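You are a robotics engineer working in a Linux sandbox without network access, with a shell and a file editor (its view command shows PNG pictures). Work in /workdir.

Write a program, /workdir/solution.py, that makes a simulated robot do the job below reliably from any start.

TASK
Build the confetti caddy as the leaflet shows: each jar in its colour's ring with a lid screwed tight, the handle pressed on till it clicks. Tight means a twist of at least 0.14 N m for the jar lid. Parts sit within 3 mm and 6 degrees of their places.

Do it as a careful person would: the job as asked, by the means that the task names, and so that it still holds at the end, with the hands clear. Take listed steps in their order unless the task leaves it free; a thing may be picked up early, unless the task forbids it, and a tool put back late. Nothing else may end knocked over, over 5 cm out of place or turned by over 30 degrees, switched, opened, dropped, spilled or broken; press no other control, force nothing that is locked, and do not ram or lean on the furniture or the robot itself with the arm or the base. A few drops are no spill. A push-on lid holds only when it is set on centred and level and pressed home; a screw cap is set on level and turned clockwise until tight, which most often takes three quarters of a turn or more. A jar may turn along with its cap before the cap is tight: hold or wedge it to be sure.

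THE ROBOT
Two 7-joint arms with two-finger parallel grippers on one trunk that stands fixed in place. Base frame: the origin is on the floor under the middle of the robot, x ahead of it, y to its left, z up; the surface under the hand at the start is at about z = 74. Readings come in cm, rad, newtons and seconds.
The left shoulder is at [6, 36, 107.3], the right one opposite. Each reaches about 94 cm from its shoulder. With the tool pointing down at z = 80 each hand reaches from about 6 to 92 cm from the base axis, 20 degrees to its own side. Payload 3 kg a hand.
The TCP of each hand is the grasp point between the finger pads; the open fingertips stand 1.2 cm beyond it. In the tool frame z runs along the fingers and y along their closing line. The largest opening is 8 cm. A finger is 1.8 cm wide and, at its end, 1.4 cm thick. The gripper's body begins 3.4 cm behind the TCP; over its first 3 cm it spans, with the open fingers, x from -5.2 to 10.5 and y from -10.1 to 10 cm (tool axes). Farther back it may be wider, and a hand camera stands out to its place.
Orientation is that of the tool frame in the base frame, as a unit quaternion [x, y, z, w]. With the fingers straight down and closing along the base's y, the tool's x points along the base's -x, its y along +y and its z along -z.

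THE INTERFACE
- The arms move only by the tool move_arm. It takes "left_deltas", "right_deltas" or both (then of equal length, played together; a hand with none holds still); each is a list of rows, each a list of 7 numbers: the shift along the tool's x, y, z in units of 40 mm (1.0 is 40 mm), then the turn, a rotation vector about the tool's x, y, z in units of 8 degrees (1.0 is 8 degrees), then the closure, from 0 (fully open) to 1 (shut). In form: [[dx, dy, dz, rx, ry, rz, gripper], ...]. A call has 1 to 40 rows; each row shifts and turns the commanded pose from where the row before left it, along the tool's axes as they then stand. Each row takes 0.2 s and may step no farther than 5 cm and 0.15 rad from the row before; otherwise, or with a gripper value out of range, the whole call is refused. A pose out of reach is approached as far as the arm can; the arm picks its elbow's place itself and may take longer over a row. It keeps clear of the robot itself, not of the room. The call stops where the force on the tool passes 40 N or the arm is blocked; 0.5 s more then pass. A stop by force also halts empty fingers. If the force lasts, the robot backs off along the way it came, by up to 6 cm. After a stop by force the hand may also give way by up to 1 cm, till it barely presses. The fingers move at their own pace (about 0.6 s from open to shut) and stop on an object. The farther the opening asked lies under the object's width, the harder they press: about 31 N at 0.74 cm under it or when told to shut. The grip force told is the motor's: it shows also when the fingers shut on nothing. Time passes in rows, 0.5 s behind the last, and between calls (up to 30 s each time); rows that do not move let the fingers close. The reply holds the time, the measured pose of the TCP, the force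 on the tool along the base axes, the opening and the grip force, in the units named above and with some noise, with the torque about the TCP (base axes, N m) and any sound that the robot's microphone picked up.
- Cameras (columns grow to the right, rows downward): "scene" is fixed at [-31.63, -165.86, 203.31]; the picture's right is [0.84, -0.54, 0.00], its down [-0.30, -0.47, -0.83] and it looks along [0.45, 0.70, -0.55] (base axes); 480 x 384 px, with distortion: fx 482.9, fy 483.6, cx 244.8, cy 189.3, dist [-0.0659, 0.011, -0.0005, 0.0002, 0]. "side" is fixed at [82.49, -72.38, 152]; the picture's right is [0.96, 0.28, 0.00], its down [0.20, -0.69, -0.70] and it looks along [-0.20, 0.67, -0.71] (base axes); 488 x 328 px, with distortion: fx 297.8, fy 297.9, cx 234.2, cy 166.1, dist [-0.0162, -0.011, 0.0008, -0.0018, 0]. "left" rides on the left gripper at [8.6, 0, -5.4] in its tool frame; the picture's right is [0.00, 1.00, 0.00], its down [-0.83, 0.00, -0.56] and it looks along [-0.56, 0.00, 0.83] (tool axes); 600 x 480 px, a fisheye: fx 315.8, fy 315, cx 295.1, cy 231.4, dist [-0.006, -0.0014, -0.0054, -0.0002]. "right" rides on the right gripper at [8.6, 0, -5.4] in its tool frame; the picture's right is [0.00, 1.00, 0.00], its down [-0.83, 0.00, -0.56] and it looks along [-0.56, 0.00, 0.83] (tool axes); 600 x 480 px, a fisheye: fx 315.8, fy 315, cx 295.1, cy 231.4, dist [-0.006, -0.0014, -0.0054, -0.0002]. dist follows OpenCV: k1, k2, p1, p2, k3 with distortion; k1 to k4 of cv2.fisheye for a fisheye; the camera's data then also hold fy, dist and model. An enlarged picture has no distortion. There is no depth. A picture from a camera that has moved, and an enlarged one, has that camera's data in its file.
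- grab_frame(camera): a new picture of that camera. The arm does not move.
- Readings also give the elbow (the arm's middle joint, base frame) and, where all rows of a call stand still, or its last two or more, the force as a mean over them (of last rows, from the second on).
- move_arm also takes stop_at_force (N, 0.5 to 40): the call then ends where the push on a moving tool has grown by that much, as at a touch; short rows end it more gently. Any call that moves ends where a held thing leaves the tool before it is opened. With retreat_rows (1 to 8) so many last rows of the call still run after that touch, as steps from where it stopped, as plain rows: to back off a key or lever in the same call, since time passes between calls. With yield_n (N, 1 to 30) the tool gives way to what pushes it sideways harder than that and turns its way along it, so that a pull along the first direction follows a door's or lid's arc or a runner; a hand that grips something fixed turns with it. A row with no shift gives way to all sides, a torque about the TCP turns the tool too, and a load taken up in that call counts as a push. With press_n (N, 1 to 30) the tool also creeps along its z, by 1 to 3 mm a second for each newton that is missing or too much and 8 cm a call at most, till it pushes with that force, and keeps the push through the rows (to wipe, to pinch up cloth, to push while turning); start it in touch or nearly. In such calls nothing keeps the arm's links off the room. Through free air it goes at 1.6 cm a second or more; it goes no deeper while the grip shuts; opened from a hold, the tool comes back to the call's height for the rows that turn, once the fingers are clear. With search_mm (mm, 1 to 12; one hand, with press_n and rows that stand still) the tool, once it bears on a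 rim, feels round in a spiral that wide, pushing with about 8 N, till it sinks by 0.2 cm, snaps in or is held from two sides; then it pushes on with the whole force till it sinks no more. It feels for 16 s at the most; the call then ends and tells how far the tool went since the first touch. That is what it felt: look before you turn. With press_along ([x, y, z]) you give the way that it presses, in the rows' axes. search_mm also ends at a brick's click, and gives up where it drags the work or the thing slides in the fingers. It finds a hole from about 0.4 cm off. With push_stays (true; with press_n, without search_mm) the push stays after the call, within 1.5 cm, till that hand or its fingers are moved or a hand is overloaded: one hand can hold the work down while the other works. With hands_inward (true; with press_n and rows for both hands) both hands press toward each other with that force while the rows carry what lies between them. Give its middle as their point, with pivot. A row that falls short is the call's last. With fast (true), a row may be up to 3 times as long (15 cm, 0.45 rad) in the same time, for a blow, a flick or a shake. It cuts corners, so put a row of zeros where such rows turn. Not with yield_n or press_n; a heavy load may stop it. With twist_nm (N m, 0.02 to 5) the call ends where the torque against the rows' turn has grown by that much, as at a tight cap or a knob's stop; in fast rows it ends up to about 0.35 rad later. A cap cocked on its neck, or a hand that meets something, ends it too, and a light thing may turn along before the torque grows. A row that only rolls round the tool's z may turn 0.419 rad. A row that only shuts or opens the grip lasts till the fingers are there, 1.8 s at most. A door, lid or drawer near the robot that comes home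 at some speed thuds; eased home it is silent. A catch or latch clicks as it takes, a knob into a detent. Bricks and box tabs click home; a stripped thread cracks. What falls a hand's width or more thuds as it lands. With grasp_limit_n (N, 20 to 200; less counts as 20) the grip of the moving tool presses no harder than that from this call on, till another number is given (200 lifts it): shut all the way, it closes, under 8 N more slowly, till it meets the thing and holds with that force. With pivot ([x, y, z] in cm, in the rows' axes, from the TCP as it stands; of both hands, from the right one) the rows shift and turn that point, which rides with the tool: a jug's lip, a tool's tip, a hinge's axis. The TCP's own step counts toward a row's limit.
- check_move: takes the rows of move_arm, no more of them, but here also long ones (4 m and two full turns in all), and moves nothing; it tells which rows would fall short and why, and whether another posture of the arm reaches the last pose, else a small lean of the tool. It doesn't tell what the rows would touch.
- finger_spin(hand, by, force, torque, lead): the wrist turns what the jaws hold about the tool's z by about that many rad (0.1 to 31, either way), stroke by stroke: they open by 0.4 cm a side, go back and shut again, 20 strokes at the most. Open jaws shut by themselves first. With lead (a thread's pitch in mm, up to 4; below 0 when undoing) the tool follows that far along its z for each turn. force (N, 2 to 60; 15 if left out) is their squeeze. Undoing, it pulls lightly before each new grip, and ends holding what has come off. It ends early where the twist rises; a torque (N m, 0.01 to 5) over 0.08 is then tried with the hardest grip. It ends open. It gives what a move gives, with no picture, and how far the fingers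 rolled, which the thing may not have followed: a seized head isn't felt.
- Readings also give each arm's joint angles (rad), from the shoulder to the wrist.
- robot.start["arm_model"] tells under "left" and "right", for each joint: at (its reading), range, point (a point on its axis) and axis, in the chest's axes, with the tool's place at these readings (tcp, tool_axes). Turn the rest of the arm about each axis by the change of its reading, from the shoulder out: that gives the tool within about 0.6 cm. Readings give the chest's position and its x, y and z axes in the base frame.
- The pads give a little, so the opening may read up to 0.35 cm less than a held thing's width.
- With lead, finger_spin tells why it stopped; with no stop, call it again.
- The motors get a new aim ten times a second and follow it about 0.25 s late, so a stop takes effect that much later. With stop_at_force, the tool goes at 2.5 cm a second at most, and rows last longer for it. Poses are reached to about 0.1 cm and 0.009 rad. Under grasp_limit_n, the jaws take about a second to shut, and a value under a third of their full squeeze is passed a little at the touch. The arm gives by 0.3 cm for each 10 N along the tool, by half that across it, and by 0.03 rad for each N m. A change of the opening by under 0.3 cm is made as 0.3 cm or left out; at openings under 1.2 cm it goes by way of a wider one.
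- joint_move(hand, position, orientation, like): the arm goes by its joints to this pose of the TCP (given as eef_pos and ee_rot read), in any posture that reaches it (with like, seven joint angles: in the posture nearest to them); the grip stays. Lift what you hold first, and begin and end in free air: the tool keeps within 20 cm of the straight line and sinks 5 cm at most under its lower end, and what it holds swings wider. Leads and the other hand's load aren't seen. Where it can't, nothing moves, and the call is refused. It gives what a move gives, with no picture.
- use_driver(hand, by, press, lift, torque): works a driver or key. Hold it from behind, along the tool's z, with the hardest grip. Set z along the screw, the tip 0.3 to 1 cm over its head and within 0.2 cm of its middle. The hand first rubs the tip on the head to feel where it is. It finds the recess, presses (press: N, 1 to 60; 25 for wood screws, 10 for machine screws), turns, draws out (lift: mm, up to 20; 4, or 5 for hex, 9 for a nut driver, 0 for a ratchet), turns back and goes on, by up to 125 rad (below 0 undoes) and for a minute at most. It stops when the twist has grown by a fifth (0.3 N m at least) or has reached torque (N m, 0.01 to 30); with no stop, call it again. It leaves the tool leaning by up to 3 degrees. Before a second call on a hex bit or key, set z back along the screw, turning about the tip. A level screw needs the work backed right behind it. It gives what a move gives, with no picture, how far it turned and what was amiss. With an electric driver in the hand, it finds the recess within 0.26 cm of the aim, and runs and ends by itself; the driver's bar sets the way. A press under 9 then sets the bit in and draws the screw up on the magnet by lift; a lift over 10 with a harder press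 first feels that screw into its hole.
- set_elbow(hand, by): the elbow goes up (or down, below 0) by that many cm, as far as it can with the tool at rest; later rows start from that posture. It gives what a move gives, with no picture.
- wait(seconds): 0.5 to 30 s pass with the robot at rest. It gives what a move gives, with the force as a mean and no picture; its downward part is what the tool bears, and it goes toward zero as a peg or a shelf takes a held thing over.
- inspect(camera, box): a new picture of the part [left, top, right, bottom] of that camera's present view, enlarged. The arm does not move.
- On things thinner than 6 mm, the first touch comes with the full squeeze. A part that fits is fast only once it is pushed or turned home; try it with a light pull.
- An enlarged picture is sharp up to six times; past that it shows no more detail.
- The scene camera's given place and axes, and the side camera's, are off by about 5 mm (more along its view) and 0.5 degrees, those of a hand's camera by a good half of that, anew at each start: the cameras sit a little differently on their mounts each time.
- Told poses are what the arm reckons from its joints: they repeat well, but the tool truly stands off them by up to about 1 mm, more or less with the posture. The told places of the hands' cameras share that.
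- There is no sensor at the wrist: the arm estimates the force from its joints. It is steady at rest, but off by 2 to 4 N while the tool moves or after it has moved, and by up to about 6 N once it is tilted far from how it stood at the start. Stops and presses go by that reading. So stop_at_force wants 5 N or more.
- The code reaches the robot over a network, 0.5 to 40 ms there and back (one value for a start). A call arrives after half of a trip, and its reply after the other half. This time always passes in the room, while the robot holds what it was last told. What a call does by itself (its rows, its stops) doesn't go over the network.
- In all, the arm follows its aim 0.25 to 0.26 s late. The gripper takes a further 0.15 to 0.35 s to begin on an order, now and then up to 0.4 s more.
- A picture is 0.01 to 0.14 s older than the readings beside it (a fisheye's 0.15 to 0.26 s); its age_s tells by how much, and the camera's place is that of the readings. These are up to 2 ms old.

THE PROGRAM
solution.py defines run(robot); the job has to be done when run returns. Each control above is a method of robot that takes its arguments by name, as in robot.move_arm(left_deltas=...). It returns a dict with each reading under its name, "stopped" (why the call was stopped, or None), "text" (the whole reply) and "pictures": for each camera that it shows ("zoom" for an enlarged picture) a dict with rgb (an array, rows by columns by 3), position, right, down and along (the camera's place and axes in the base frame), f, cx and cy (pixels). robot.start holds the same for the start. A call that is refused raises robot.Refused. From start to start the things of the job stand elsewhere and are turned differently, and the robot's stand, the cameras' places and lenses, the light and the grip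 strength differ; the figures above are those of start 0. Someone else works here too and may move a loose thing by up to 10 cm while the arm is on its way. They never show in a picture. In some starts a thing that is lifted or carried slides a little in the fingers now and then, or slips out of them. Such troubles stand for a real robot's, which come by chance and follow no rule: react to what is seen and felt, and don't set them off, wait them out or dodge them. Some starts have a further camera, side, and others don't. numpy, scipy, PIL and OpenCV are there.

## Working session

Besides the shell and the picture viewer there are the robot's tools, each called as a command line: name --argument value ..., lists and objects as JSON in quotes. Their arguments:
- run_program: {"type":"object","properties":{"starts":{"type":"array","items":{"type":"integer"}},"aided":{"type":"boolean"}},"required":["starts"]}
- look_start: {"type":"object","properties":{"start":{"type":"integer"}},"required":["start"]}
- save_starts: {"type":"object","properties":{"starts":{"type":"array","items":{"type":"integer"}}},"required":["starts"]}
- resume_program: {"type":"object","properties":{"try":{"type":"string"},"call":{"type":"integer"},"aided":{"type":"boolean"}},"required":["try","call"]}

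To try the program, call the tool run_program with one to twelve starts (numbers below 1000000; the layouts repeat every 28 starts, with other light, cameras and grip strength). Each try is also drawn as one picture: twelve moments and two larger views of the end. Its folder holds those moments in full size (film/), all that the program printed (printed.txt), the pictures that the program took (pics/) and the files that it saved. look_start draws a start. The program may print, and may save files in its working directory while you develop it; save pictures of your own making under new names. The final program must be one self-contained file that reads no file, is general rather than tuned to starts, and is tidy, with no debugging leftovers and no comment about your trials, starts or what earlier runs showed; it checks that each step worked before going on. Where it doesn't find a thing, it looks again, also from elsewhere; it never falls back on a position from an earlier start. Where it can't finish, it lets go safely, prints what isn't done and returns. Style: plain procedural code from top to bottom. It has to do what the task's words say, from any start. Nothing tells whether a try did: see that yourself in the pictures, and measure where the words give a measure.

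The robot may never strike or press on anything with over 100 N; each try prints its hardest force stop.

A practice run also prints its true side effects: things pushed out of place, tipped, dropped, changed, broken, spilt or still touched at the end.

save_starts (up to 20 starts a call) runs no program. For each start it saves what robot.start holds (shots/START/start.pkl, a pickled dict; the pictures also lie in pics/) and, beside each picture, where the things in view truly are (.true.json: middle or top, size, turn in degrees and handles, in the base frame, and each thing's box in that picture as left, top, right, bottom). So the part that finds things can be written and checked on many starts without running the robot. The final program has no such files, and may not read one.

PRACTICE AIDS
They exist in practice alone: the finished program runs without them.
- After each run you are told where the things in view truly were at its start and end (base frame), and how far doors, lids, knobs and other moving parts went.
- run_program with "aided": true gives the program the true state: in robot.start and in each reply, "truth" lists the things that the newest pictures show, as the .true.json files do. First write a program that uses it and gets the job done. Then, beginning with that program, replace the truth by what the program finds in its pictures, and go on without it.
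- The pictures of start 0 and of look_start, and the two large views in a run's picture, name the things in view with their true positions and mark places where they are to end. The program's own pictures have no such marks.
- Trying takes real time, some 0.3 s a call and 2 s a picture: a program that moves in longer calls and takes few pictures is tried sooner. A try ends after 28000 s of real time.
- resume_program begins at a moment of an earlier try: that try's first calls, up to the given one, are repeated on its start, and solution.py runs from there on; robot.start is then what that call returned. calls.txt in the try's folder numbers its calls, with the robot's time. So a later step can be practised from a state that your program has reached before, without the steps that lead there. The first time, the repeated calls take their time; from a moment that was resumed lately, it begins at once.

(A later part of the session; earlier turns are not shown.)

```bash
cd /workdir && cat src/20_find.py
```

```text
# ---------------------------------------------------------------- finding the parts

def others(*skipped):
    return [part for part in parts if not any(part is other for other in skipped)]


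def slabs(*skipped):
    """What lies flat on the table: (pose of the top's middle, half sizes)."""
    plates = [part for part in others(*skipped) if part['kind'] == 'plate']
    return [(scene[name], *SLABS[name][:2]) for name in SLABS if name in scene] + [(part['pose'], 6.25, 12.5) for part in plates]


def ground(points):
    """The height of the table, or of what lies flat on it, under some points."""
    return np.max([np.where((np.abs((points - p) @ R)[..., :2] < size).all(-1), p[2], TABLE) for (p, R), *size in slabs()], 0)


def part_in(name):
    return next((part for part in parts if part['seat'] == name), None)


def seat_for(name):
    _, place, height, depth, mark = SEATS[name]
    p, R = compose(scene['base'], (np.array([*place, height - BASE_TOP]), LEVEL))
    return dict(name=name, pose=(p, R), depth=depth, mark=mark)


def sits_in(part, name):
    p, R = compose(invert(seat_for(name)['pose']), part['pose'])
    return np.linalg.norm(p) < .45 and tilt_of((p, R)) < .1


def resting(kind, places, R):
    """The middles of a part that rests at these places in this attitude."""
    axis = R[:, 2]
    rims = np.array([(radius, height) for radius, *ends in BULK[kind] for height in ends])
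    lowest = rims @ [unit(axis[2] * axis - UP), axis]
    lowest = lowest[lowest[:, 2].argmin()]
    height = ground(places + lowest)
    if axis[2] > .99 and kind == 'pillar':
        height = height - .9 * (height > MAT_TOP + .5)
    if axis[2] > .99 and kind in TOOL_HOLES:
        height = np.minimum(height, MAT_TOP)
    return np.concatenate([places[..., :2], (height - lowest[2])[..., None]], -1)


def on_ground(kind, pose):
    """A part that was measured a little too low is raised onto what it rests on."""
    sunk = resting(kind, *pose)[2] - pose[0][2]
    return pose[0] + UP * sunk * (0 < sunk < .4), pose[1]


def lies_flat(kind, pose):
    """Whether a part lies on its side on even ground, as nearly as its pose can be measured."""
    if kind not in LYING or abs(tilt_of(pose) - np.radians(LYING[kind])) > .1:
        return False
    heights = ground(pose[0] + np.outer([-.45, .45], LENGTHS[kind] * pose[1][:, 2]))
    return heights[0] == heights[1] and abs(resting(kind, *pose)[2] - pose[0][2]) < .4


def colour_map(view):
    """For each pixel, the number of the nearest of the TINTS, counted from 1; 0 where the picture is blanked."""
    if 'colours' not in view['fields']:
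        tints = tint(np.float32(cv2.medianBlur(view['rgb'], 5))) - scene['wood'][view['hand']]
        nearest = np.argmin([((tints - np.float32(t)) ** 2).sum(2) for t in TINTS.values()], 0)
        view['fields']['colours'] = np.uint8((nearest + 1) * np.isfinite(view['smooth'][..., 0]))
    return view['fields']['colours']


def colour_share(colours, views, points):
    """The share of the views in which each point has one of these colours."""
    wanted = np.array([False] + [name in colours for name in TINTS])
    shown = np.array([sample(colour_map(view), project(view, points), 0, cv2.INTER_NEAREST) for view in views])
    return wanted[shown].sum(0) / np.maximum((shown > 0).sum(0), min(len(views), 2))


def spine(kind, pose, count=5):
    return pose[0][..., None, :] + np.linspace(-.28, .28, count)[:, None] * LENGTHS[kind] * pose[1][:, 2]


def within(part, points, margin):
    x, y, z = np.moveaxis((points - part['pose'][0]) @ part['pose'][1], -1, 0)
    return np.any([(np.hypot(x, y) < radius + margin) & (low - margin < z) & (z < high + margin)
                   for radius, low, high in BULK[part['kind']]], 0)


def unobstructed(view, kind, point, *skipped):
    """A copy of a view of something at a point, in which the parts that may stand before it are blanked."""
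    hidden, sight = np.zeros(view['smooth'].shape[:2], np.uint8), point - view['eye']
    floor = point[2] if kind in FLAT_EDGES else min(ground(point), point[2])
    for part in others(*skipped):
        p, R = part['pose']
        points = p + surface(part['kind']) @ R.T
        points = points[(points[:, 2] > floor + .15) & (unit(points - view['eye']) @ view['axes'][2] > .3)]
        if len(points) and (kind in FLAT_EDGES or np.linalg.norm((p - view['eye'])[:2]) < np.linalg.norm(sight[:2]) + 1):
            cover(hidden, view, points)
    hidden = cv2.dilate(hidden, np.ones((5, 5)))
    return dict(view, smooth=np.where(hidden[..., None], np.nan, view['smooth']), floor=floor, fields={})


def best_views(views, point, count):
    """The nearest views that show a point."""
    showing = [view for view in views if np.isfinite(sample(view['smooth'], project(view, point))).all()]
    return sorted(showing, key=lambda view: np.linalg.norm(view['eye'] - point))[:count]


def search(kind, colours, views, attitudes, share):
    """Tries a kind of part all over the work surface; gives the poses that match the pictures, the best first."""
    mat = scene['mat']
    places = mat[0] + flat_grid(0, SLABS['mat'][0] + 11, SLABS['mat'][1] + 11, .3).reshape(-1, 3) @ mat[1].T
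    middles = resting(kind, places, attitudes[0])
    before_leaflet = ((places - scene['first mat'][0]) @ scene['first mat'][1])[:, 0] < 20 + LENGTHS[kind] / 2
    free = before_leaflet & (colour_share(colours, views, middles) > share - .1)
    for part in parts:
        free[free] = ~within(part, middles[free], .2)
    places, found = places[free], []
    tiles = np.floor(places[:, :2] / 4) @ [1, 1000]
    for R in attitudes:
        middles = resting(kind, places, R)
        likely = colour_share(colours, views, spine(kind, (middles, R))).mean(1) > share
        for tile in np.unique(tiles[likely]):
            centres = middles[likely & (tiles == tile)]
            scores = sum(edge_scores(view, kind, R, centres, .15) for view in best_views(views, centres.mean(0), 4)) / 4
            found.append((np.max(scores), (centres[np.argmax(scores)], R)))
    kept = []
    for score, pose in sorted(found, key=lambda pair: -pair[0]):
        if score > .15 and sum(np.linalg.norm(pose[0] - other[0]) < 2 for other in kept) < 2:
            kept.append(pose)
    return kept


def settle(kind, colours, pose, views):
    """Fits a resting part to the pictures, a jar that may have a lid in both ways; gives the match, the kind and the pose."""
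    freedom = [.4, .4, .05, 0, 0, 0] if abs(pose[1][2, 2]) > .99 else [.5, .5, .3, .15, .15, .15]
    kinds = ('jar', 'closed jar') if 'jar' in kind and colours in lidded else (kind,)
    fits = [(kind, on_ground(kind, fit(kind, pose, views, freedom))) for kind in kinds]
    return max(((match(kind, pose, views), kind, pose) for kind, pose in fits), key=lambda found: found[0])


def count_of(kind, colours):
    """How many parts of a kind are known; a closed jar counts as a lid, too."""
    return sum(kind in part['kind'] and part['colours'] == colours or (kind, part['kind']) == ('lid', 'closed jar')
               for part in parts)


def attitudes_at(kind, degrees):
    bearings = np.radians(np.arange(0, 180 if (kind, degrees) == ('pillar', 90) else 360, 45 if kind == 'lid' else 15))
    return [tipped(np.radians(degrees), bearing) for bearing in (bearings if degrees % 180 else [0])]


def in_seat(name, views):
    """The likeliest pose of a part in a seat; a jar may lean in its ring."""
    kind, (p, _) = SEATS[name][0], seat_for(name)['pose']
    poses = [(p + 1.1 * (R[:, 2] - UP) + .023 * tilt * UP, R)
             for tilt in ((0, 10, 15) if kind == 'jar' else (0,)) for R in attitudes_at(kind, tilt)]
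    views = [dict(view, floor=ground(p)) for view in best_views(views, p, 4)]
    return max(poses, key=lambda pose: sum(edge_scores(view, kind, pose[1], pose[0][None], .15)[0] for view in views))


def find_parts(kind, colours, count, views):
    """Adds the parts of a kind that are not known yet, trying the likeliest attitudes first."""
    rounds = {'lid': [(0, 20), (90,)], 'handle': [(0, 87)], 'pillar': [(0,), (90, 75, 60)]}.get(kind, [(0,), (90, 78, 66, 54)])
    wanted = lambda: count > count_of(kind, colours)
    seats = [in_seat(name, views) for name in SEATS if SEATS[name][0] == kind != 'lid' and not part_in(name)
             and (kind != 'jar' or part_in('well plate') and name.replace('silver', 'white').startswith(colours))]
    for tilts, share in itertools.product(rounds, (.65, .4)):
        if wanted():
            poses = [pose for tilt in tilts for pose in search(kind, colours, views, attitudes_at(kind, tilt), share)[:25]]
            poses += [pose for pose in seats if colour_share(colours, views, spine(kind, pose)).max() > share - .2]
            fits = [settle(kind, colours, pose, [dict(view, floor=ground(pose[0])) for view in best_views(views, pose[0], 4)])
                    for pose in poses]
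            for quality, found, pose in sorted(fits, key=lambda one: -one[0] - .05 * (abs(one[2][1][2, 2]) > .999)):
                overlaps = any(within(part, spine(kind, pose), .3).any() for part in parts)
                if not overlaps: LOG.append((kind, tilts, wanted(), pose, quality))  #dbg
                if wanted() and quality > (.3 if share > .5 else .4) and not overlaps:
                    parts.append(dict(kind=found, colours=colours, pose=pose, name=kind, seat=None))


def tints_at(views, points):
    return middle_value(np.vstack([tint(sample(view['smooth'], project(view, points))) for view in views]))


def find_plate(views):
    """Adds the loose well plate, found by its six rings; their colours tell which way round it lies."""
    step, (p, R) = .3, scene['mat']
    places = flat_grid(p + UP * (BASE_TOP - MAT_TOP), 27, 51, step)
    rings = np.zeros(places.shape[:2], np.float32)
    for tile in itertools.product(*([slice(i, i + 20) for i in range(0, n, 20)] for n in rings.shape)):
        centres = places[tile].reshape(-1, 3)
        for view in best_views(views, centres.mean(0), 4):
            rings[tile] += edge_scores(view, 'ring', LEVEL, centres, .15).reshape(rings[tile].shape)
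    turns = turn(np.radians(np.arange(-90, 90, 2))[:, None] * UP)
    shifts = np.round(np.array(list(RINGS.values())) @ turns[:, :2, :2].transpose(0, 2, 1) / step).astype(int)
    scores = np.array([sum(np.roll(rings, -shift, (0, 1)) for shift in six) for six in shifts])
    which, *where = np.unravel_index(scores.argmax(), scores.shape)
    views = best_views(views, places[tuple(where)], 5)
    p, R = fit('plate', (places[tuple(where)], turns[which]), views, [.4, .4, .1, .005, .005, .04])
    blue, gold = (tints_at(views, p + circle_edges(*RINGS[name], 0, 2.4)[:, :3] @ R.T)[1] for name in ('blue', 'gold'))
    LOG.append(('plate', match('plate', (p, R), views), blue, gold))  #dbg
    if match('plate', (p, R), views) > .35:
        parts.append(dict(kind='plate', colours=(), pose=(p, R if blue > gold else R * [-1, -1, 1]), name='plate', seat=None))


def label_shade(jar, views):
    """How much brighter a jar's label is than the confetti above it."""
    (p, R), shades = jar['pose'], []
    for view in best_views(views, p, 6):
        view, axis = unobstructed(view, 'jar', p, jar), R[:, 2]
        facing = unit(np.cross(axis, np.cross(view['eye'] - p, axis)))
        front = p + 1.9 * turn(np.linspace(-.7, .7, 7)[:, None] * axis) @ facing
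        label, confetti = (sample(view['smooth'], project(view, front + np.linspace(*band, 9)[:, None, None] * axis))
                           for band in ((-1.5, 1.1), (1.8, 2.8)))
        shades.append(np.log(middle_value(label.sum(2)) / middle_value(confetti.sum(2))))
    return middle_value(np.concatenate(shades))


def name_jars(views):
    """Names the jars by colour. Silver and white differ in their labels, so both are named only when both are known."""
    pale = [part for part in parts if 'jar' in part['kind'] and part['colours'] == ('white',)]
    loose = sorted((jar for jar in pale if not jar['seat']), key=lambda jar: label_shade(jar, views))
    for jar, name in zip(loose * (len(pale) == 2), [name for name in ('silver jar', 'white jar') if not part_in(name)]):
        jar['name'] = name
    for part in parts:
        if 'jar' in part['kind'] and part['colours'] != ('white',):
            part['name'] = part['colours'][0] + ' jar'
```

```bash
cd /workdir && cat src/30_arms.py src/40_plan.py
```

```text
# ---------------------------------------------------------------- moving the arms

def tool_pose(hand):
    return np.array(readings[hand + '_eef_pos'], float), Rotation.from_quat(readings[hand + '_ee_rot']).as_matrix()


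def pointing(yaw, tilt=0, bearing=0):
    """A tool orientation: straight down and rolled by yaw, then tilted so that the fingers point toward a bearing."""
    return tipped(-tilt, bearing) @ turn(UP * yaw) @ DOWN


def raised(pose, height):
    return pose[0] + UP * height, pose[1]


def posture(hand, p, R):
    """For tool poses: how far the arm is stretched, whether its wrist can take them, the wrist's place and the forearm's way."""
    dot = lambda a, b: (a * b).sum(-1, keepdims=True)
    along, shoulder = R[..., 2], SHOULDERS[hand]
    outward = unit(p - 20.7 * along - shoulder)
    offset = -unit(outward - dot(outward, along) * along)
    for _ in range(8):
        wrist = p - 20.7 * along + 8.8 * offset
        stretch, way = np.linalg.norm(wrist - shoulder, axis=-1, keepdims=True), unit(wrist - shoulder)
        bend = np.arccos(np.clip((stretch ** 2 + 39.3 ** 2 - 32.7 ** 2) / (2 * stretch * 39.3), -1, 1)) + .21
        forearm = np.cos(bend) * way - np.sin(bend) * unit(UP - way[..., 2:] * way)
        offset = unit(offset - unit(forearm - dot(forearm, along) * along))
    roll = -SIDE[hand] * np.arctan2(dot(np.cross(offset, R[..., 0]), along), dot(offset, R[..., 0]))
    roll = (roll + 1.25 * np.pi) % (2 * np.pi) - np.pi
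    easy = (np.abs(roll) < 2.65) & (dot(forearm, along) < .95) & (dot(offset, outward * [1, 1, 0]) < 0) & (stretch > 26)
    return stretch[..., 0], easy[..., 0], wrist, forearm


def within_reach(hand, pose, limit=71.8):
    """A tool pose, drawn toward the shoulder as far as the arm's length demands."""
    p, R = pose
    while (excess := posture(hand, p, R)[0] - limit) > 0:
        p = p + (excess + .02) * unit((SHOULDERS[hand] - p) * [1, 1, 0])
    return p, R


def tilt_and_yaw(hand, pose):
    """Splits an orientation into tilt and yaw; the yaw wraps round where the wrist's roll ends."""
    p, R = pose
    tilt = swing(-UP, R[:, 2])
    level = turn(-tilt) @ R
    middle = np.arctan2(*(p - SHOULDERS[hand])[1::-1]) - SIDE[hand] * np.pi / 4
    return np.append(tilt, (np.arctan2(-level[1, 0], -level[0, 0]) - middle + np.pi) % (2 * np.pi) - np.pi + middle)


def line(hand, start, end, step=4.5):
    """The poses along a straight move that starts and ends gently."""
    a, b = tilt_and_yaw(hand, start), tilt_and_yaw(hand, end)
    steps = max(np.linalg.norm(end[0] - start[0]) / step, (np.linalg.norm((b - a)[:3]) + abs((b - a)[3])) / .14)
    count = int(1.25 * steps) + 1
    shares = np.cumsum(np.minimum(np.minimum(np.arange(count) + 1, count - np.arange(count)), max(count / 5, 1)))
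    between = lambda t: (start[0] + (end[0] - start[0]) * t, turn((a + (b - a) * t)[:3]) @ pointing((a + (b - a) * t)[3]))
    return [within_reach(hand, between(t)) for t in shares / shares[-1]]


def rows_for(hand, path):
    poses = [tool_pose(hand), *path]
    steps = [compose(invert(a), b) for a, b in zip(poses, poses[1:])]
    return [[*(p / 4).tolist(), *(Rotation.from_matrix(R).as_rotvec(degrees=True) / 8).tolist(), closures[hand]]
            for p, R in steps]


def play(robot, paths, **options):
    """Takes the hands along their paths; tells why they were stopped, if they were."""
    count = max(len(path) for path in paths.values())
    rows = {hand: rows_for(hand, path + path[-1:] * (count - len(path))) for hand, path in paths.items()}
    for first in range(0, count, 40):
        readings.update(robot.move_arm(**{hand + '_deltas': rows[hand][first:first + 40] for hand in rows}, **options))
        sounds.append(str(readings.pop('heard', '')))
        log_move(paths, options)  #dbg
        if readings['stopped']:
            break
    return readings['stopped']


def move(robot, **routes):
    """Moves the hands through free air by way of the given poses."""
    paths, routes = {}, {hand: [within_reach(hand, pose) for pose in route] for hand, route in routes.items()}
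    for hand, route in routes.items():
        paths[hand] = []
        for start, end in zip([tool_pose(hand), *route], route):
            paths[hand] += line(hand, start, end) + [end]
    stopped = play(robot, paths)
    for hand, route in routes.items():
        if not stopped and .3 < np.linalg.norm(route[-1][0] - tool_pose(hand)[0]) < 3:
            stopped = play(robot, {hand: line(hand, tool_pose(hand), route[-1])})
        p, R = compose(invert(route[-1]), tool_pose(hand))
        if stopped or np.linalg.norm(p) > 1.2 or Rotation.from_matrix(R).magnitude() > .08:
            raise Trouble(f'the {hand} arm did not get to its aim: {str(stopped or "it fell short")[:90]}')


def raise_elbow(robot, hand):
    """Keeps the shoulder from drifting into a flipped posture, in which the arm cannot reach across."""
    if abs(readings[hand + '_joint angles'][2]) > .6:
        readings.update(robot.set_elbow(hand=hand, by=20))


def feel(robot, hand, end, force, step=.4):
    """Moves slowly toward a pose until the tool meets something; tells whether it did."""
    return bool(play(robot, {hand: line(hand, tool_pose(hand), end, step)}, stop_at_force=force))


def press(robot, hand, force, path=None, **options):
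    """Pushes straight down with a steady force, at rest or along a path."""
    pose = tool_pose(hand)
    return play(robot, {hand: path or [pose] * 8}, press_n=force, press_along=(-pose[1][2]).tolist(), **options)


def set_grip(robot, hand, width, **options):
    closures[hand] = float(np.clip(1 - width / 8, 0, 1))
    play(robot, {hand: [tool_pose(hand)]}, **options)
    return readings[hand + '_gripper_width']


def wide_view(robot, hand):
    return make_view(robot.grab_frame(camera=hand)['pictures'][hand], hand, readings[hand + '_gripper_width'])


def close_view(robot, hand, point, radius):
    """An enlarged picture of what lies within a radius of a point."""
    lens, (p, R) = robot.start['pictures'][hand], tool_pose(hand)
    camera = dict(eye=p + R @ CAMERA_PLACE, axes=CAMERA_AXES @ R.T, f=(lens['f'], lens['f']),
                  middle=(lens['cx'], lens['cy']), fisheye=lens['dist'].tolist())
    size = np.array(lens['rgb'].shape[1::-1])
    half = np.clip(lens['f'] * np.arctan(radius / np.linalg.norm(point - camera['eye'])), 50, size.min() / 2 - 5)
    middle = np.clip(project(camera, point), half, size - half)
    box = [int(x) for x in (*(middle - half), *(middle + half))]
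    return make_view(robot.inspect(camera=hand, box=box)['pictures']['zoom'], hand, readings[hand + '_gripper_width'])


# ---------------------------------------------------------------- keeping clear of things

def block(pose, half_x, half_y, radius, top):
    """An obstacle: a rounded rectangle that reaches from the floor up to top."""
    return [*pose[0][:2], np.arctan2(pose[1][1, 0], pose[1][0, 0]), half_x, half_y, radius, top]


def backdrop():
    """The bins and the leaflet, which stand behind the place where the mat was first seen."""
    middles = [compose(scene['first mat'], (np.array([front + 31, (right + left) / 2, 0]), LEVEL)) for front, right, left, _ in BACKDROP]
    return [block(middle, 30, (left - right) / 2 - 1, 1, top) for middle, (_, right, left, top) in zip(middles, BACKDROP)]


def obstacles(*skipped):
    blocks = [block(scene['mat'], 200, 200, 0, TABLE), block(scene['base'], 0, 0, .7, POST_TOP), *backdrop()]
    blocks += [block(pose, half_x, half_y, .2, pose[0][2]) for pose, half_x, half_y in slabs(*skipped)]
    for part in others(*skipped):
        p, R = part['pose']
        for radius, low, high in BULK[part['kind']]:
            ends = p + np.outer([low, high], R[:, 2])
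            run = (ends[1] - ends[0])[:2]
            flat = (ends.mean(0), turn(UP * np.arctan2(run[1], run[0])))
            top = ends[:, 2].max() + radius * np.hypot(*R[:2, 2])
            rounding = radius * abs(R[2, 2])
            blocks.append(block(flat, np.hypot(*run) / 2, radius - rounding, rounding + .3, top + .05))
    return np.array(blocks, np.float32)


def distances(points, blocks):
    """How far each point is from the nearest obstacle."""
    x, y, yaw, half_x, half_y, radius, top = np.asarray(blocks, np.float32).T
    dx, dy, dz = (points[..., i, None].astype(np.float32) - c for i, c in enumerate((x, y, top)))
    signed = lambda a, b: np.hypot(np.maximum(a, 0), np.maximum(b, 0)) + np.minimum(np.maximum(a, b), 0)
    flat = signed(np.abs(dx * np.cos(yaw) + dy * np.sin(yaw)) - half_x, np.abs(dy * np.cos(yaw) - dx * np.sin(yaw)) - half_y)
    return signed(flat - radius, dz).min(-1)


@functools.cache
def hand_points(width):
    """Points on the gripper in the tool frame, and the room that each of them needs."""
    boxes = hand_boxes(width)
    fingers = np.vstack([box_points(low, high, .8) for low, high in boxes[:6]])
    body = np.vstack([*(box_points(low, high, 1.5) for low, high in boxes[6:]),
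                      *(circle_edges(0, 0, z, 4.4)[:, :3] for z in (-10.5, -12.5, -14.5, -17))])
    return np.vstack([fingers, body]), np.repeat([.15, .5], [len(fingers), len(body)])


def room(hand, tool, points, needs, blocks):
    """How much more room than they need the gripper, its load and the arm have at a tool pose."""
    _, _, wrist, forearm = posture(hand, *tool)
    arm = np.array([tool[0] - 20.7 * tool[1][:, 2], wrist, wrist - 10 * forearm, wrist - 20 * forearm])
    return min((distances(tool[0] + points @ tool[1].T, blocks) - needs).min(), distances(arm, blocks).min() - 7)


def travel(robot, hand, goal):
    """Goes up, across above everything in the way, and down to a tool pose."""
    raise_elbow(robot, hand)
    points, needs = hand_points(max(readings[hand + '_gripper_width'], 8 * (1 - closures[hand])))
    load = loads.get(hand)
    if load:
        carried = load['grasp'][0] + surface(load['kind']) @ load['grasp'][1].T
        points, needs = np.vstack([points, carried]), np.append(needs, np.full(len(carried), .5))
    blocks, start = obstacles(*loads.values()), tool_pose(hand)
    a, b = tilt_and_yaw(hand, start), tilt_and_yaw(hand, goal)
    # From one tilt to another the tool passes through upright, or the wrist might flip.
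    upright = min(np.linalg.norm(tilt[:3]) for tilt in (a, b, a - b)) > .25
    between = [((start[0] + goal[0]) / 2, pointing((a[3] + b[3]) / 2))] * bool(upright)
    for level, back in itertools.product(np.arange(max(start[0][2], goal[0][2]), 125, 2), (0, 8)):
        across = [(np.array([p[0] - back, p[1], level]), R) for p, R in (start, *between, goal)]
        if all(room(hand, pose, points, needs, blocks) > 1.2 for ends in itertools.pairwise(across) for pose in line(hand, *ends, 2)):
            route = [raised(start, level - start[0][2]), *across, raised(goal, level - goal[0][2]), goal]
            return move(robot, **{hand: [b for a, b in zip([start, *route], route) if b is goal or not np.allclose(a[0], b[0])
                                         or not np.allclose(a[1], b[1])]})
    raise Trouble(f'no free way for the {hand} hand')


def park(robot, hand):
    if np.linalg.norm(tool_pose(hand)[0] - PARKED[hand][0]) > 3:
        travel(robot, hand, PARKED[hand])


# ---------------------------------------------------------------- choosing grasps

def held_at(height, pitch, shy):
    """A part's pose in the tool frame: gripped at a height, slanted by pitch, and with the pads shy of its axis."""
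    R = turn([0, pitch, 0]) @ DOWN
    return UP * .25 - height * R[:, 2] + shy * np.sign(R[2, 0]) * R[:, 0], R


def clashes(kind, grasp, width):
    """Whether a held part would reach into the gripper."""
    boxes = hand_boxes(width + .1) + np.repeat([0, .3], [6, 5])[:, None, None] * [[-1], [1]]
    placed = (grasp[0] + surface(kind) @ grasp[1].T)[:, None]
    return ((placed > boxes[:, 0]) & (placed < boxes[:, 1])).all(2).any()


def centred(grasp):
    """A part's pose in the tool frame once the fingers have shut on it and lined it up."""
    p, R = grasp
    kept = [1, 0, 1] if abs(R[1, 2]) < .7 else [0, 1, 0]
    return p * [1, 0, 1], turn(swing(R[:, 2], unit(R[:, 2] * kept))) @ R


def grasps(kind):
    """The usual ways to hold a part: its pose in the tool frame, the width gripped, the fingers' play, the hold's drawback."""
    found = []
    for height, width, steepest, penalty in GRIPS[kind]:
        for pitch in np.radians(np.arange(-steepest, steepest + 1, 7.5)):
            # The fingertips must not reach past the underside of a lying part.
            shy = max(0, .9 * (abs(np.sin(pitch)) + abs(np.cos(pitch))) - width / 2 + .27) * (abs(pitch) > .7)
            found.append(dict(grasp=held_at(height, pitch, shy), width=width, play=PLAY, penalty=penalty + shy))
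    return [way for way in found if not clashes(kind, way['grasp'], way['width'])]


def opening(kind, pose, way):
    """How wide the fingers open to come or go; they have to pass the knob of a standing handle."""
    return max(way['width'], 3 * (kind == 'handle' and tilt_of(pose) < .5)) + way['play']


def tool_choices(pose, grasp, turns=AROUND):
    """The tool poses all round a part's axis that hold it in a given way."""
    p, R = pose
    if abs(R[2, 2]) < .995:
        R = tipped(tilt_of(pose), np.arctan2(R[1, 2], R[0, 2])) @ turn(UP * np.arctan2(R[1, 2], R[0, 2]))
    R = R @ turn(turns[:, None] * UP) @ grasp[1].T
    return p - R @ grasp[0], R


def near_blocks(blocks, point):
    return blocks[[distances(point, [b]) < 25 for b in blocks]]


def shortfalls(hand, places, Rs, blocks):
    """By how much tool poses lie beyond what an arm can do (below 0 if it can), and how awkward they are for it."""
    stretch, easy, wrist, _ = posture(hand, places, Rs)
    tilts = np.arccos(np.clip(-Rs[:, 2, 2], -1, 1))
    beyond = np.max([stretch - 71.6, 5 * (tilts - 1.2), -27 - places[:, 1] * SIDE[hand], 7 - distances(wrist, blocks),
                     np.where(easy, -1, 2)], 0)
    return beyond, 3 * tilts ** 2 + 3 * Rs[:, 2, 1] ** 2 + .2 * (1 + Rs[:, 0, 0]) + np.maximum(0, stretch - 67) ** 3 / 20


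def grasp_costs(part, pose, ways, blocks):
    """How awkward it is to hold a part at a pose: by hand, way of holding, and turn round the part's axis."""
    blocks, back = near_blocks(blocks, pose[0]), backdrop()
    costs = np.full((2, len(ways), len(AROUND)), np.inf)
    for g, way in enumerate(ways):
        places, Rs = tool_choices(pose, way['grasp'])
        points, needs = hand_points(opening(part['kind'], pose, way))
        beyond, awkward = np.swapaxes([shortfalls(hand, places, Rs, blocks) for hand in HANDS], 0, 1)
        for a in np.flatnonzero(beyond.min(0) < 0):
            placed = places[a] + points @ Rs[a].T
            if placed[:, 2].min() > TABLE and (spare := distances(placed, blocks) - needs).min() >= 0:
                cost = way['penalty'] + max(0, 2 - distances(placed, back).min()) ** 2 + 4 * max(0, .15 - spare.min())
                cost += 2 * max(0, 1 - spare[placed[:, 2] > pose[0][2] - .3].min()) ** 2
                costs[:, g, a] = np.where(beyond[:, a] < 0, cost + awkward[:, a], np.inf)
    return costs


def tight_grasps(part, blocks):
    """Searches finely for ways to take a lying part out of a tight spot: with less play, shallow, askew, or by both ends."""
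    kind, pose, blocks = part['kind'], part['pose'], near_blocks(blocks, part['pose'][0])

    def way_for(x, grip, side):
        (height, leeway, width, slant, across), (shift, pitch, roll, skew, shy) = grip, x
        p, R = held_at(height + leeway * shift, side * np.radians(90 + slant * pitch), shy * (.3 + width / 8))
        grasp = turn(UP * skew) @ (p - UP * .25) + UP * .25, turn(UP * (skew + np.radians(across))) @ R @ turn(UP * ((1 - side) * np.pi / 2 + roll))
        return dict(grasp=grasp, width=width, play=round(.7 + 2.2 * abs(skew), 1), penalty=3 + shy + abs(skew) * LENGTHS[kind])

    def badness(x, hand, grip, side):
        way = way_for(x, grip, side)
        places, Rs = tool_choices(pose, way['grasp'], AROUND[:1])
        points, needs = hand_points(opening(kind, pose, way))
        beyond, awkward = shortfalls(hand, places, Rs, blocks)
        spare = min((distances(places[0] + points @ Rs[0].T, blocks) - needs).min(), -beyond[0], .4)
        return way['penalty'] + min(awkward[0], 9) - 30 * spare + 10 * (spare < 0) + 50 * clashes(kind, centred(way['grasp']), way['width'])

    limits, hands = [(-1, 1), (-1, 1), (-.8, .8), (-.4, .4), (0, 1)], [hand for hand in HANDS if pose[0][1] * SIDE[hand] > -8]
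    improve = lambda *choice: differential_evolution(badness, limits, choice, maxiter=40, popsize=6, seed=0, polish=False).x
    return [way_for(improve(hand, grip, side), grip, side) for hand, grip, side in itertools.product(hands, TIGHT_GRIPS[kind], (-1, 1))]


def rests_for(part, lying):
    """Free places where a part can be put down to be taken up again in another way, or by the other hand."""
    kind, blocks = part['kind'], obstacles(part)
    spots = scene['base'][0] + np.array([(x, y, 0) for x in (-15.5, -11) for y in range(-24, 25, 4)]) @ scene['base'][1].T
    free = np.minimum(distances(spots * [1, 1, 0] + UP * 75.2, blocks[blocks[:, 6] > 75]), 8) - np.abs(spots[:, 1]) / 20
    chosen = []
    for spot in spots[np.argsort(-free)]:
        if len(chosen) < 4 and all(np.linalg.norm(spot - other) > 5 + 2 * len(chosen) for other in chosen):
            chosen.append(spot)
    if lying:
        attitudes = [tipped(np.radians(LYING[kind]), bearing) for bearing in np.arange(8) * np.pi / 4] if kind in LYING else []
    else:
        attitudes = [LEVEL] * (kind in ('jar', 'closed jar', 'lid', 'handle'))
    poses = [(resting(kind, spot, R), R) for spot in chosen for R in attitudes]
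    rests = [dict(pose=pose, depth=0, mark=None) for pose in poses
             if distances(pose[0] + surface(kind) @ pose[1].T, blocks[blocks[:, 6] > 75]).min() > 1]
    holes = [seat_for(name) for name in SEATS if kind == SEATS[name][0] == 'pillar' and not lying and not part_in(name)]
    return rests + holes


def stop_costs(part, stop, ways):
    """The grasp costs at a seat or a rest. The handle goes onto its post only in an upright grip, where it cannot swivel."""
    ways = [dict(way, grasp=centred(way['grasp'])) for way in ways]
    slanted = np.array([stop['mark'] == 'post' and way['grasp'][1][2, 2] > -.96 for way in ways])
    return np.where(slanted[:, None], np.inf, grasp_costs(part, stop['pose'], ways, obstacles(part)))


def plan(part, goals, daring=0):
    """The next move that brings a part toward one of its goals, by way of three rests at most. None if there is no way.

    Where it is hemmed in, the margins round its neighbours are given up step by step (daring).
    """
    ways, blocks = grasps(part['kind']), obstacles(part)
    blocks[:, 5:] -= daring * np.array([1, .3])
    over_turns = lambda costs: costs if part['kind'] == 'plate' else costs.min(2, keepdims=True)
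    starts = [part['pose']] + [(part['pose'][0], part['pose'][1] @ DOWN)] * (part['kind'] == 'pillar')
    firsts = [grasp_costs(part, pose, ways, blocks) for pose in starts]
    if goals and np.min(firsts) > 7 and .7 < tilt_of(part['pose']) < 2.4:
        ways += tight_grasps(part, blocks)
        firsts = [grasp_costs(part, pose, ways, blocks) for pose in starts]
    stops, tables, best = [], [], (np.inf,)
    for stage in range(3 if goals and np.isfinite(firsts).any() else 0):
        more = rests_for(part, lying=stage == 2) if stage else goals
        stops, tables = stops + more, tables + [stop_costs(part, stop, ways) for stop in more]
        links = np.array([[(over_turns(a) + over_turns(b)).min() + REGRASP for b in tables] for a in tables])
        onward = np.where(np.arange(len(stops)) < len(goals), 0, np.inf)
        for _ in range(3):
            onward = np.minimum(onward, (links + onward).min(1))
        for start, first in zip(starts, firsts):
            for stop, table, rest in zip(stops, tables, onward):
                total = over_turns(first) + over_turns(table) + rest
                if total.min() < best[0]:
                    best = total.min(), np.unravel_index(total.argmin(), total.shape), start, first, stop, table
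        if best[0] < REGRASP * (1 + 2 * stage):
            break
    if np.isinf(best[0]):
        return plan(part, goals, daring + .17) if goals and daring < .3 else None
    cost, (h, g, a), start, first, stop, table = best
    grasp, plate = ways[g]['grasp'], part['kind'] == 'plate'
    take = tool_choices(start, grasp)[1][a if plate else first[h, g].argmin()]
    gives = tool_choices(stop['pose'], centred(grasp))[1]
    return dict(ways[g], cost=cost + 50 * daring, hand=HANDS[h], grasp=(grasp[0], take.T @ start[1]), start=start, stop=stop,
                take=take, give=gives[a if plate else table[h, g].argmin()], arc=gives[free_arc(table[h, g])])


def free_arc(costs):
    """The longest clockwise run of turns round a part's axis that are all nearly as good as the best one."""
    free, count = costs < costs.min() + 3, len(costs)
    runs = [list(itertools.takewhile(lambda i: free[i], np.arange(first, first - count, -1) % count)) for first in range(count)]
    return max(runs, key=len)
```

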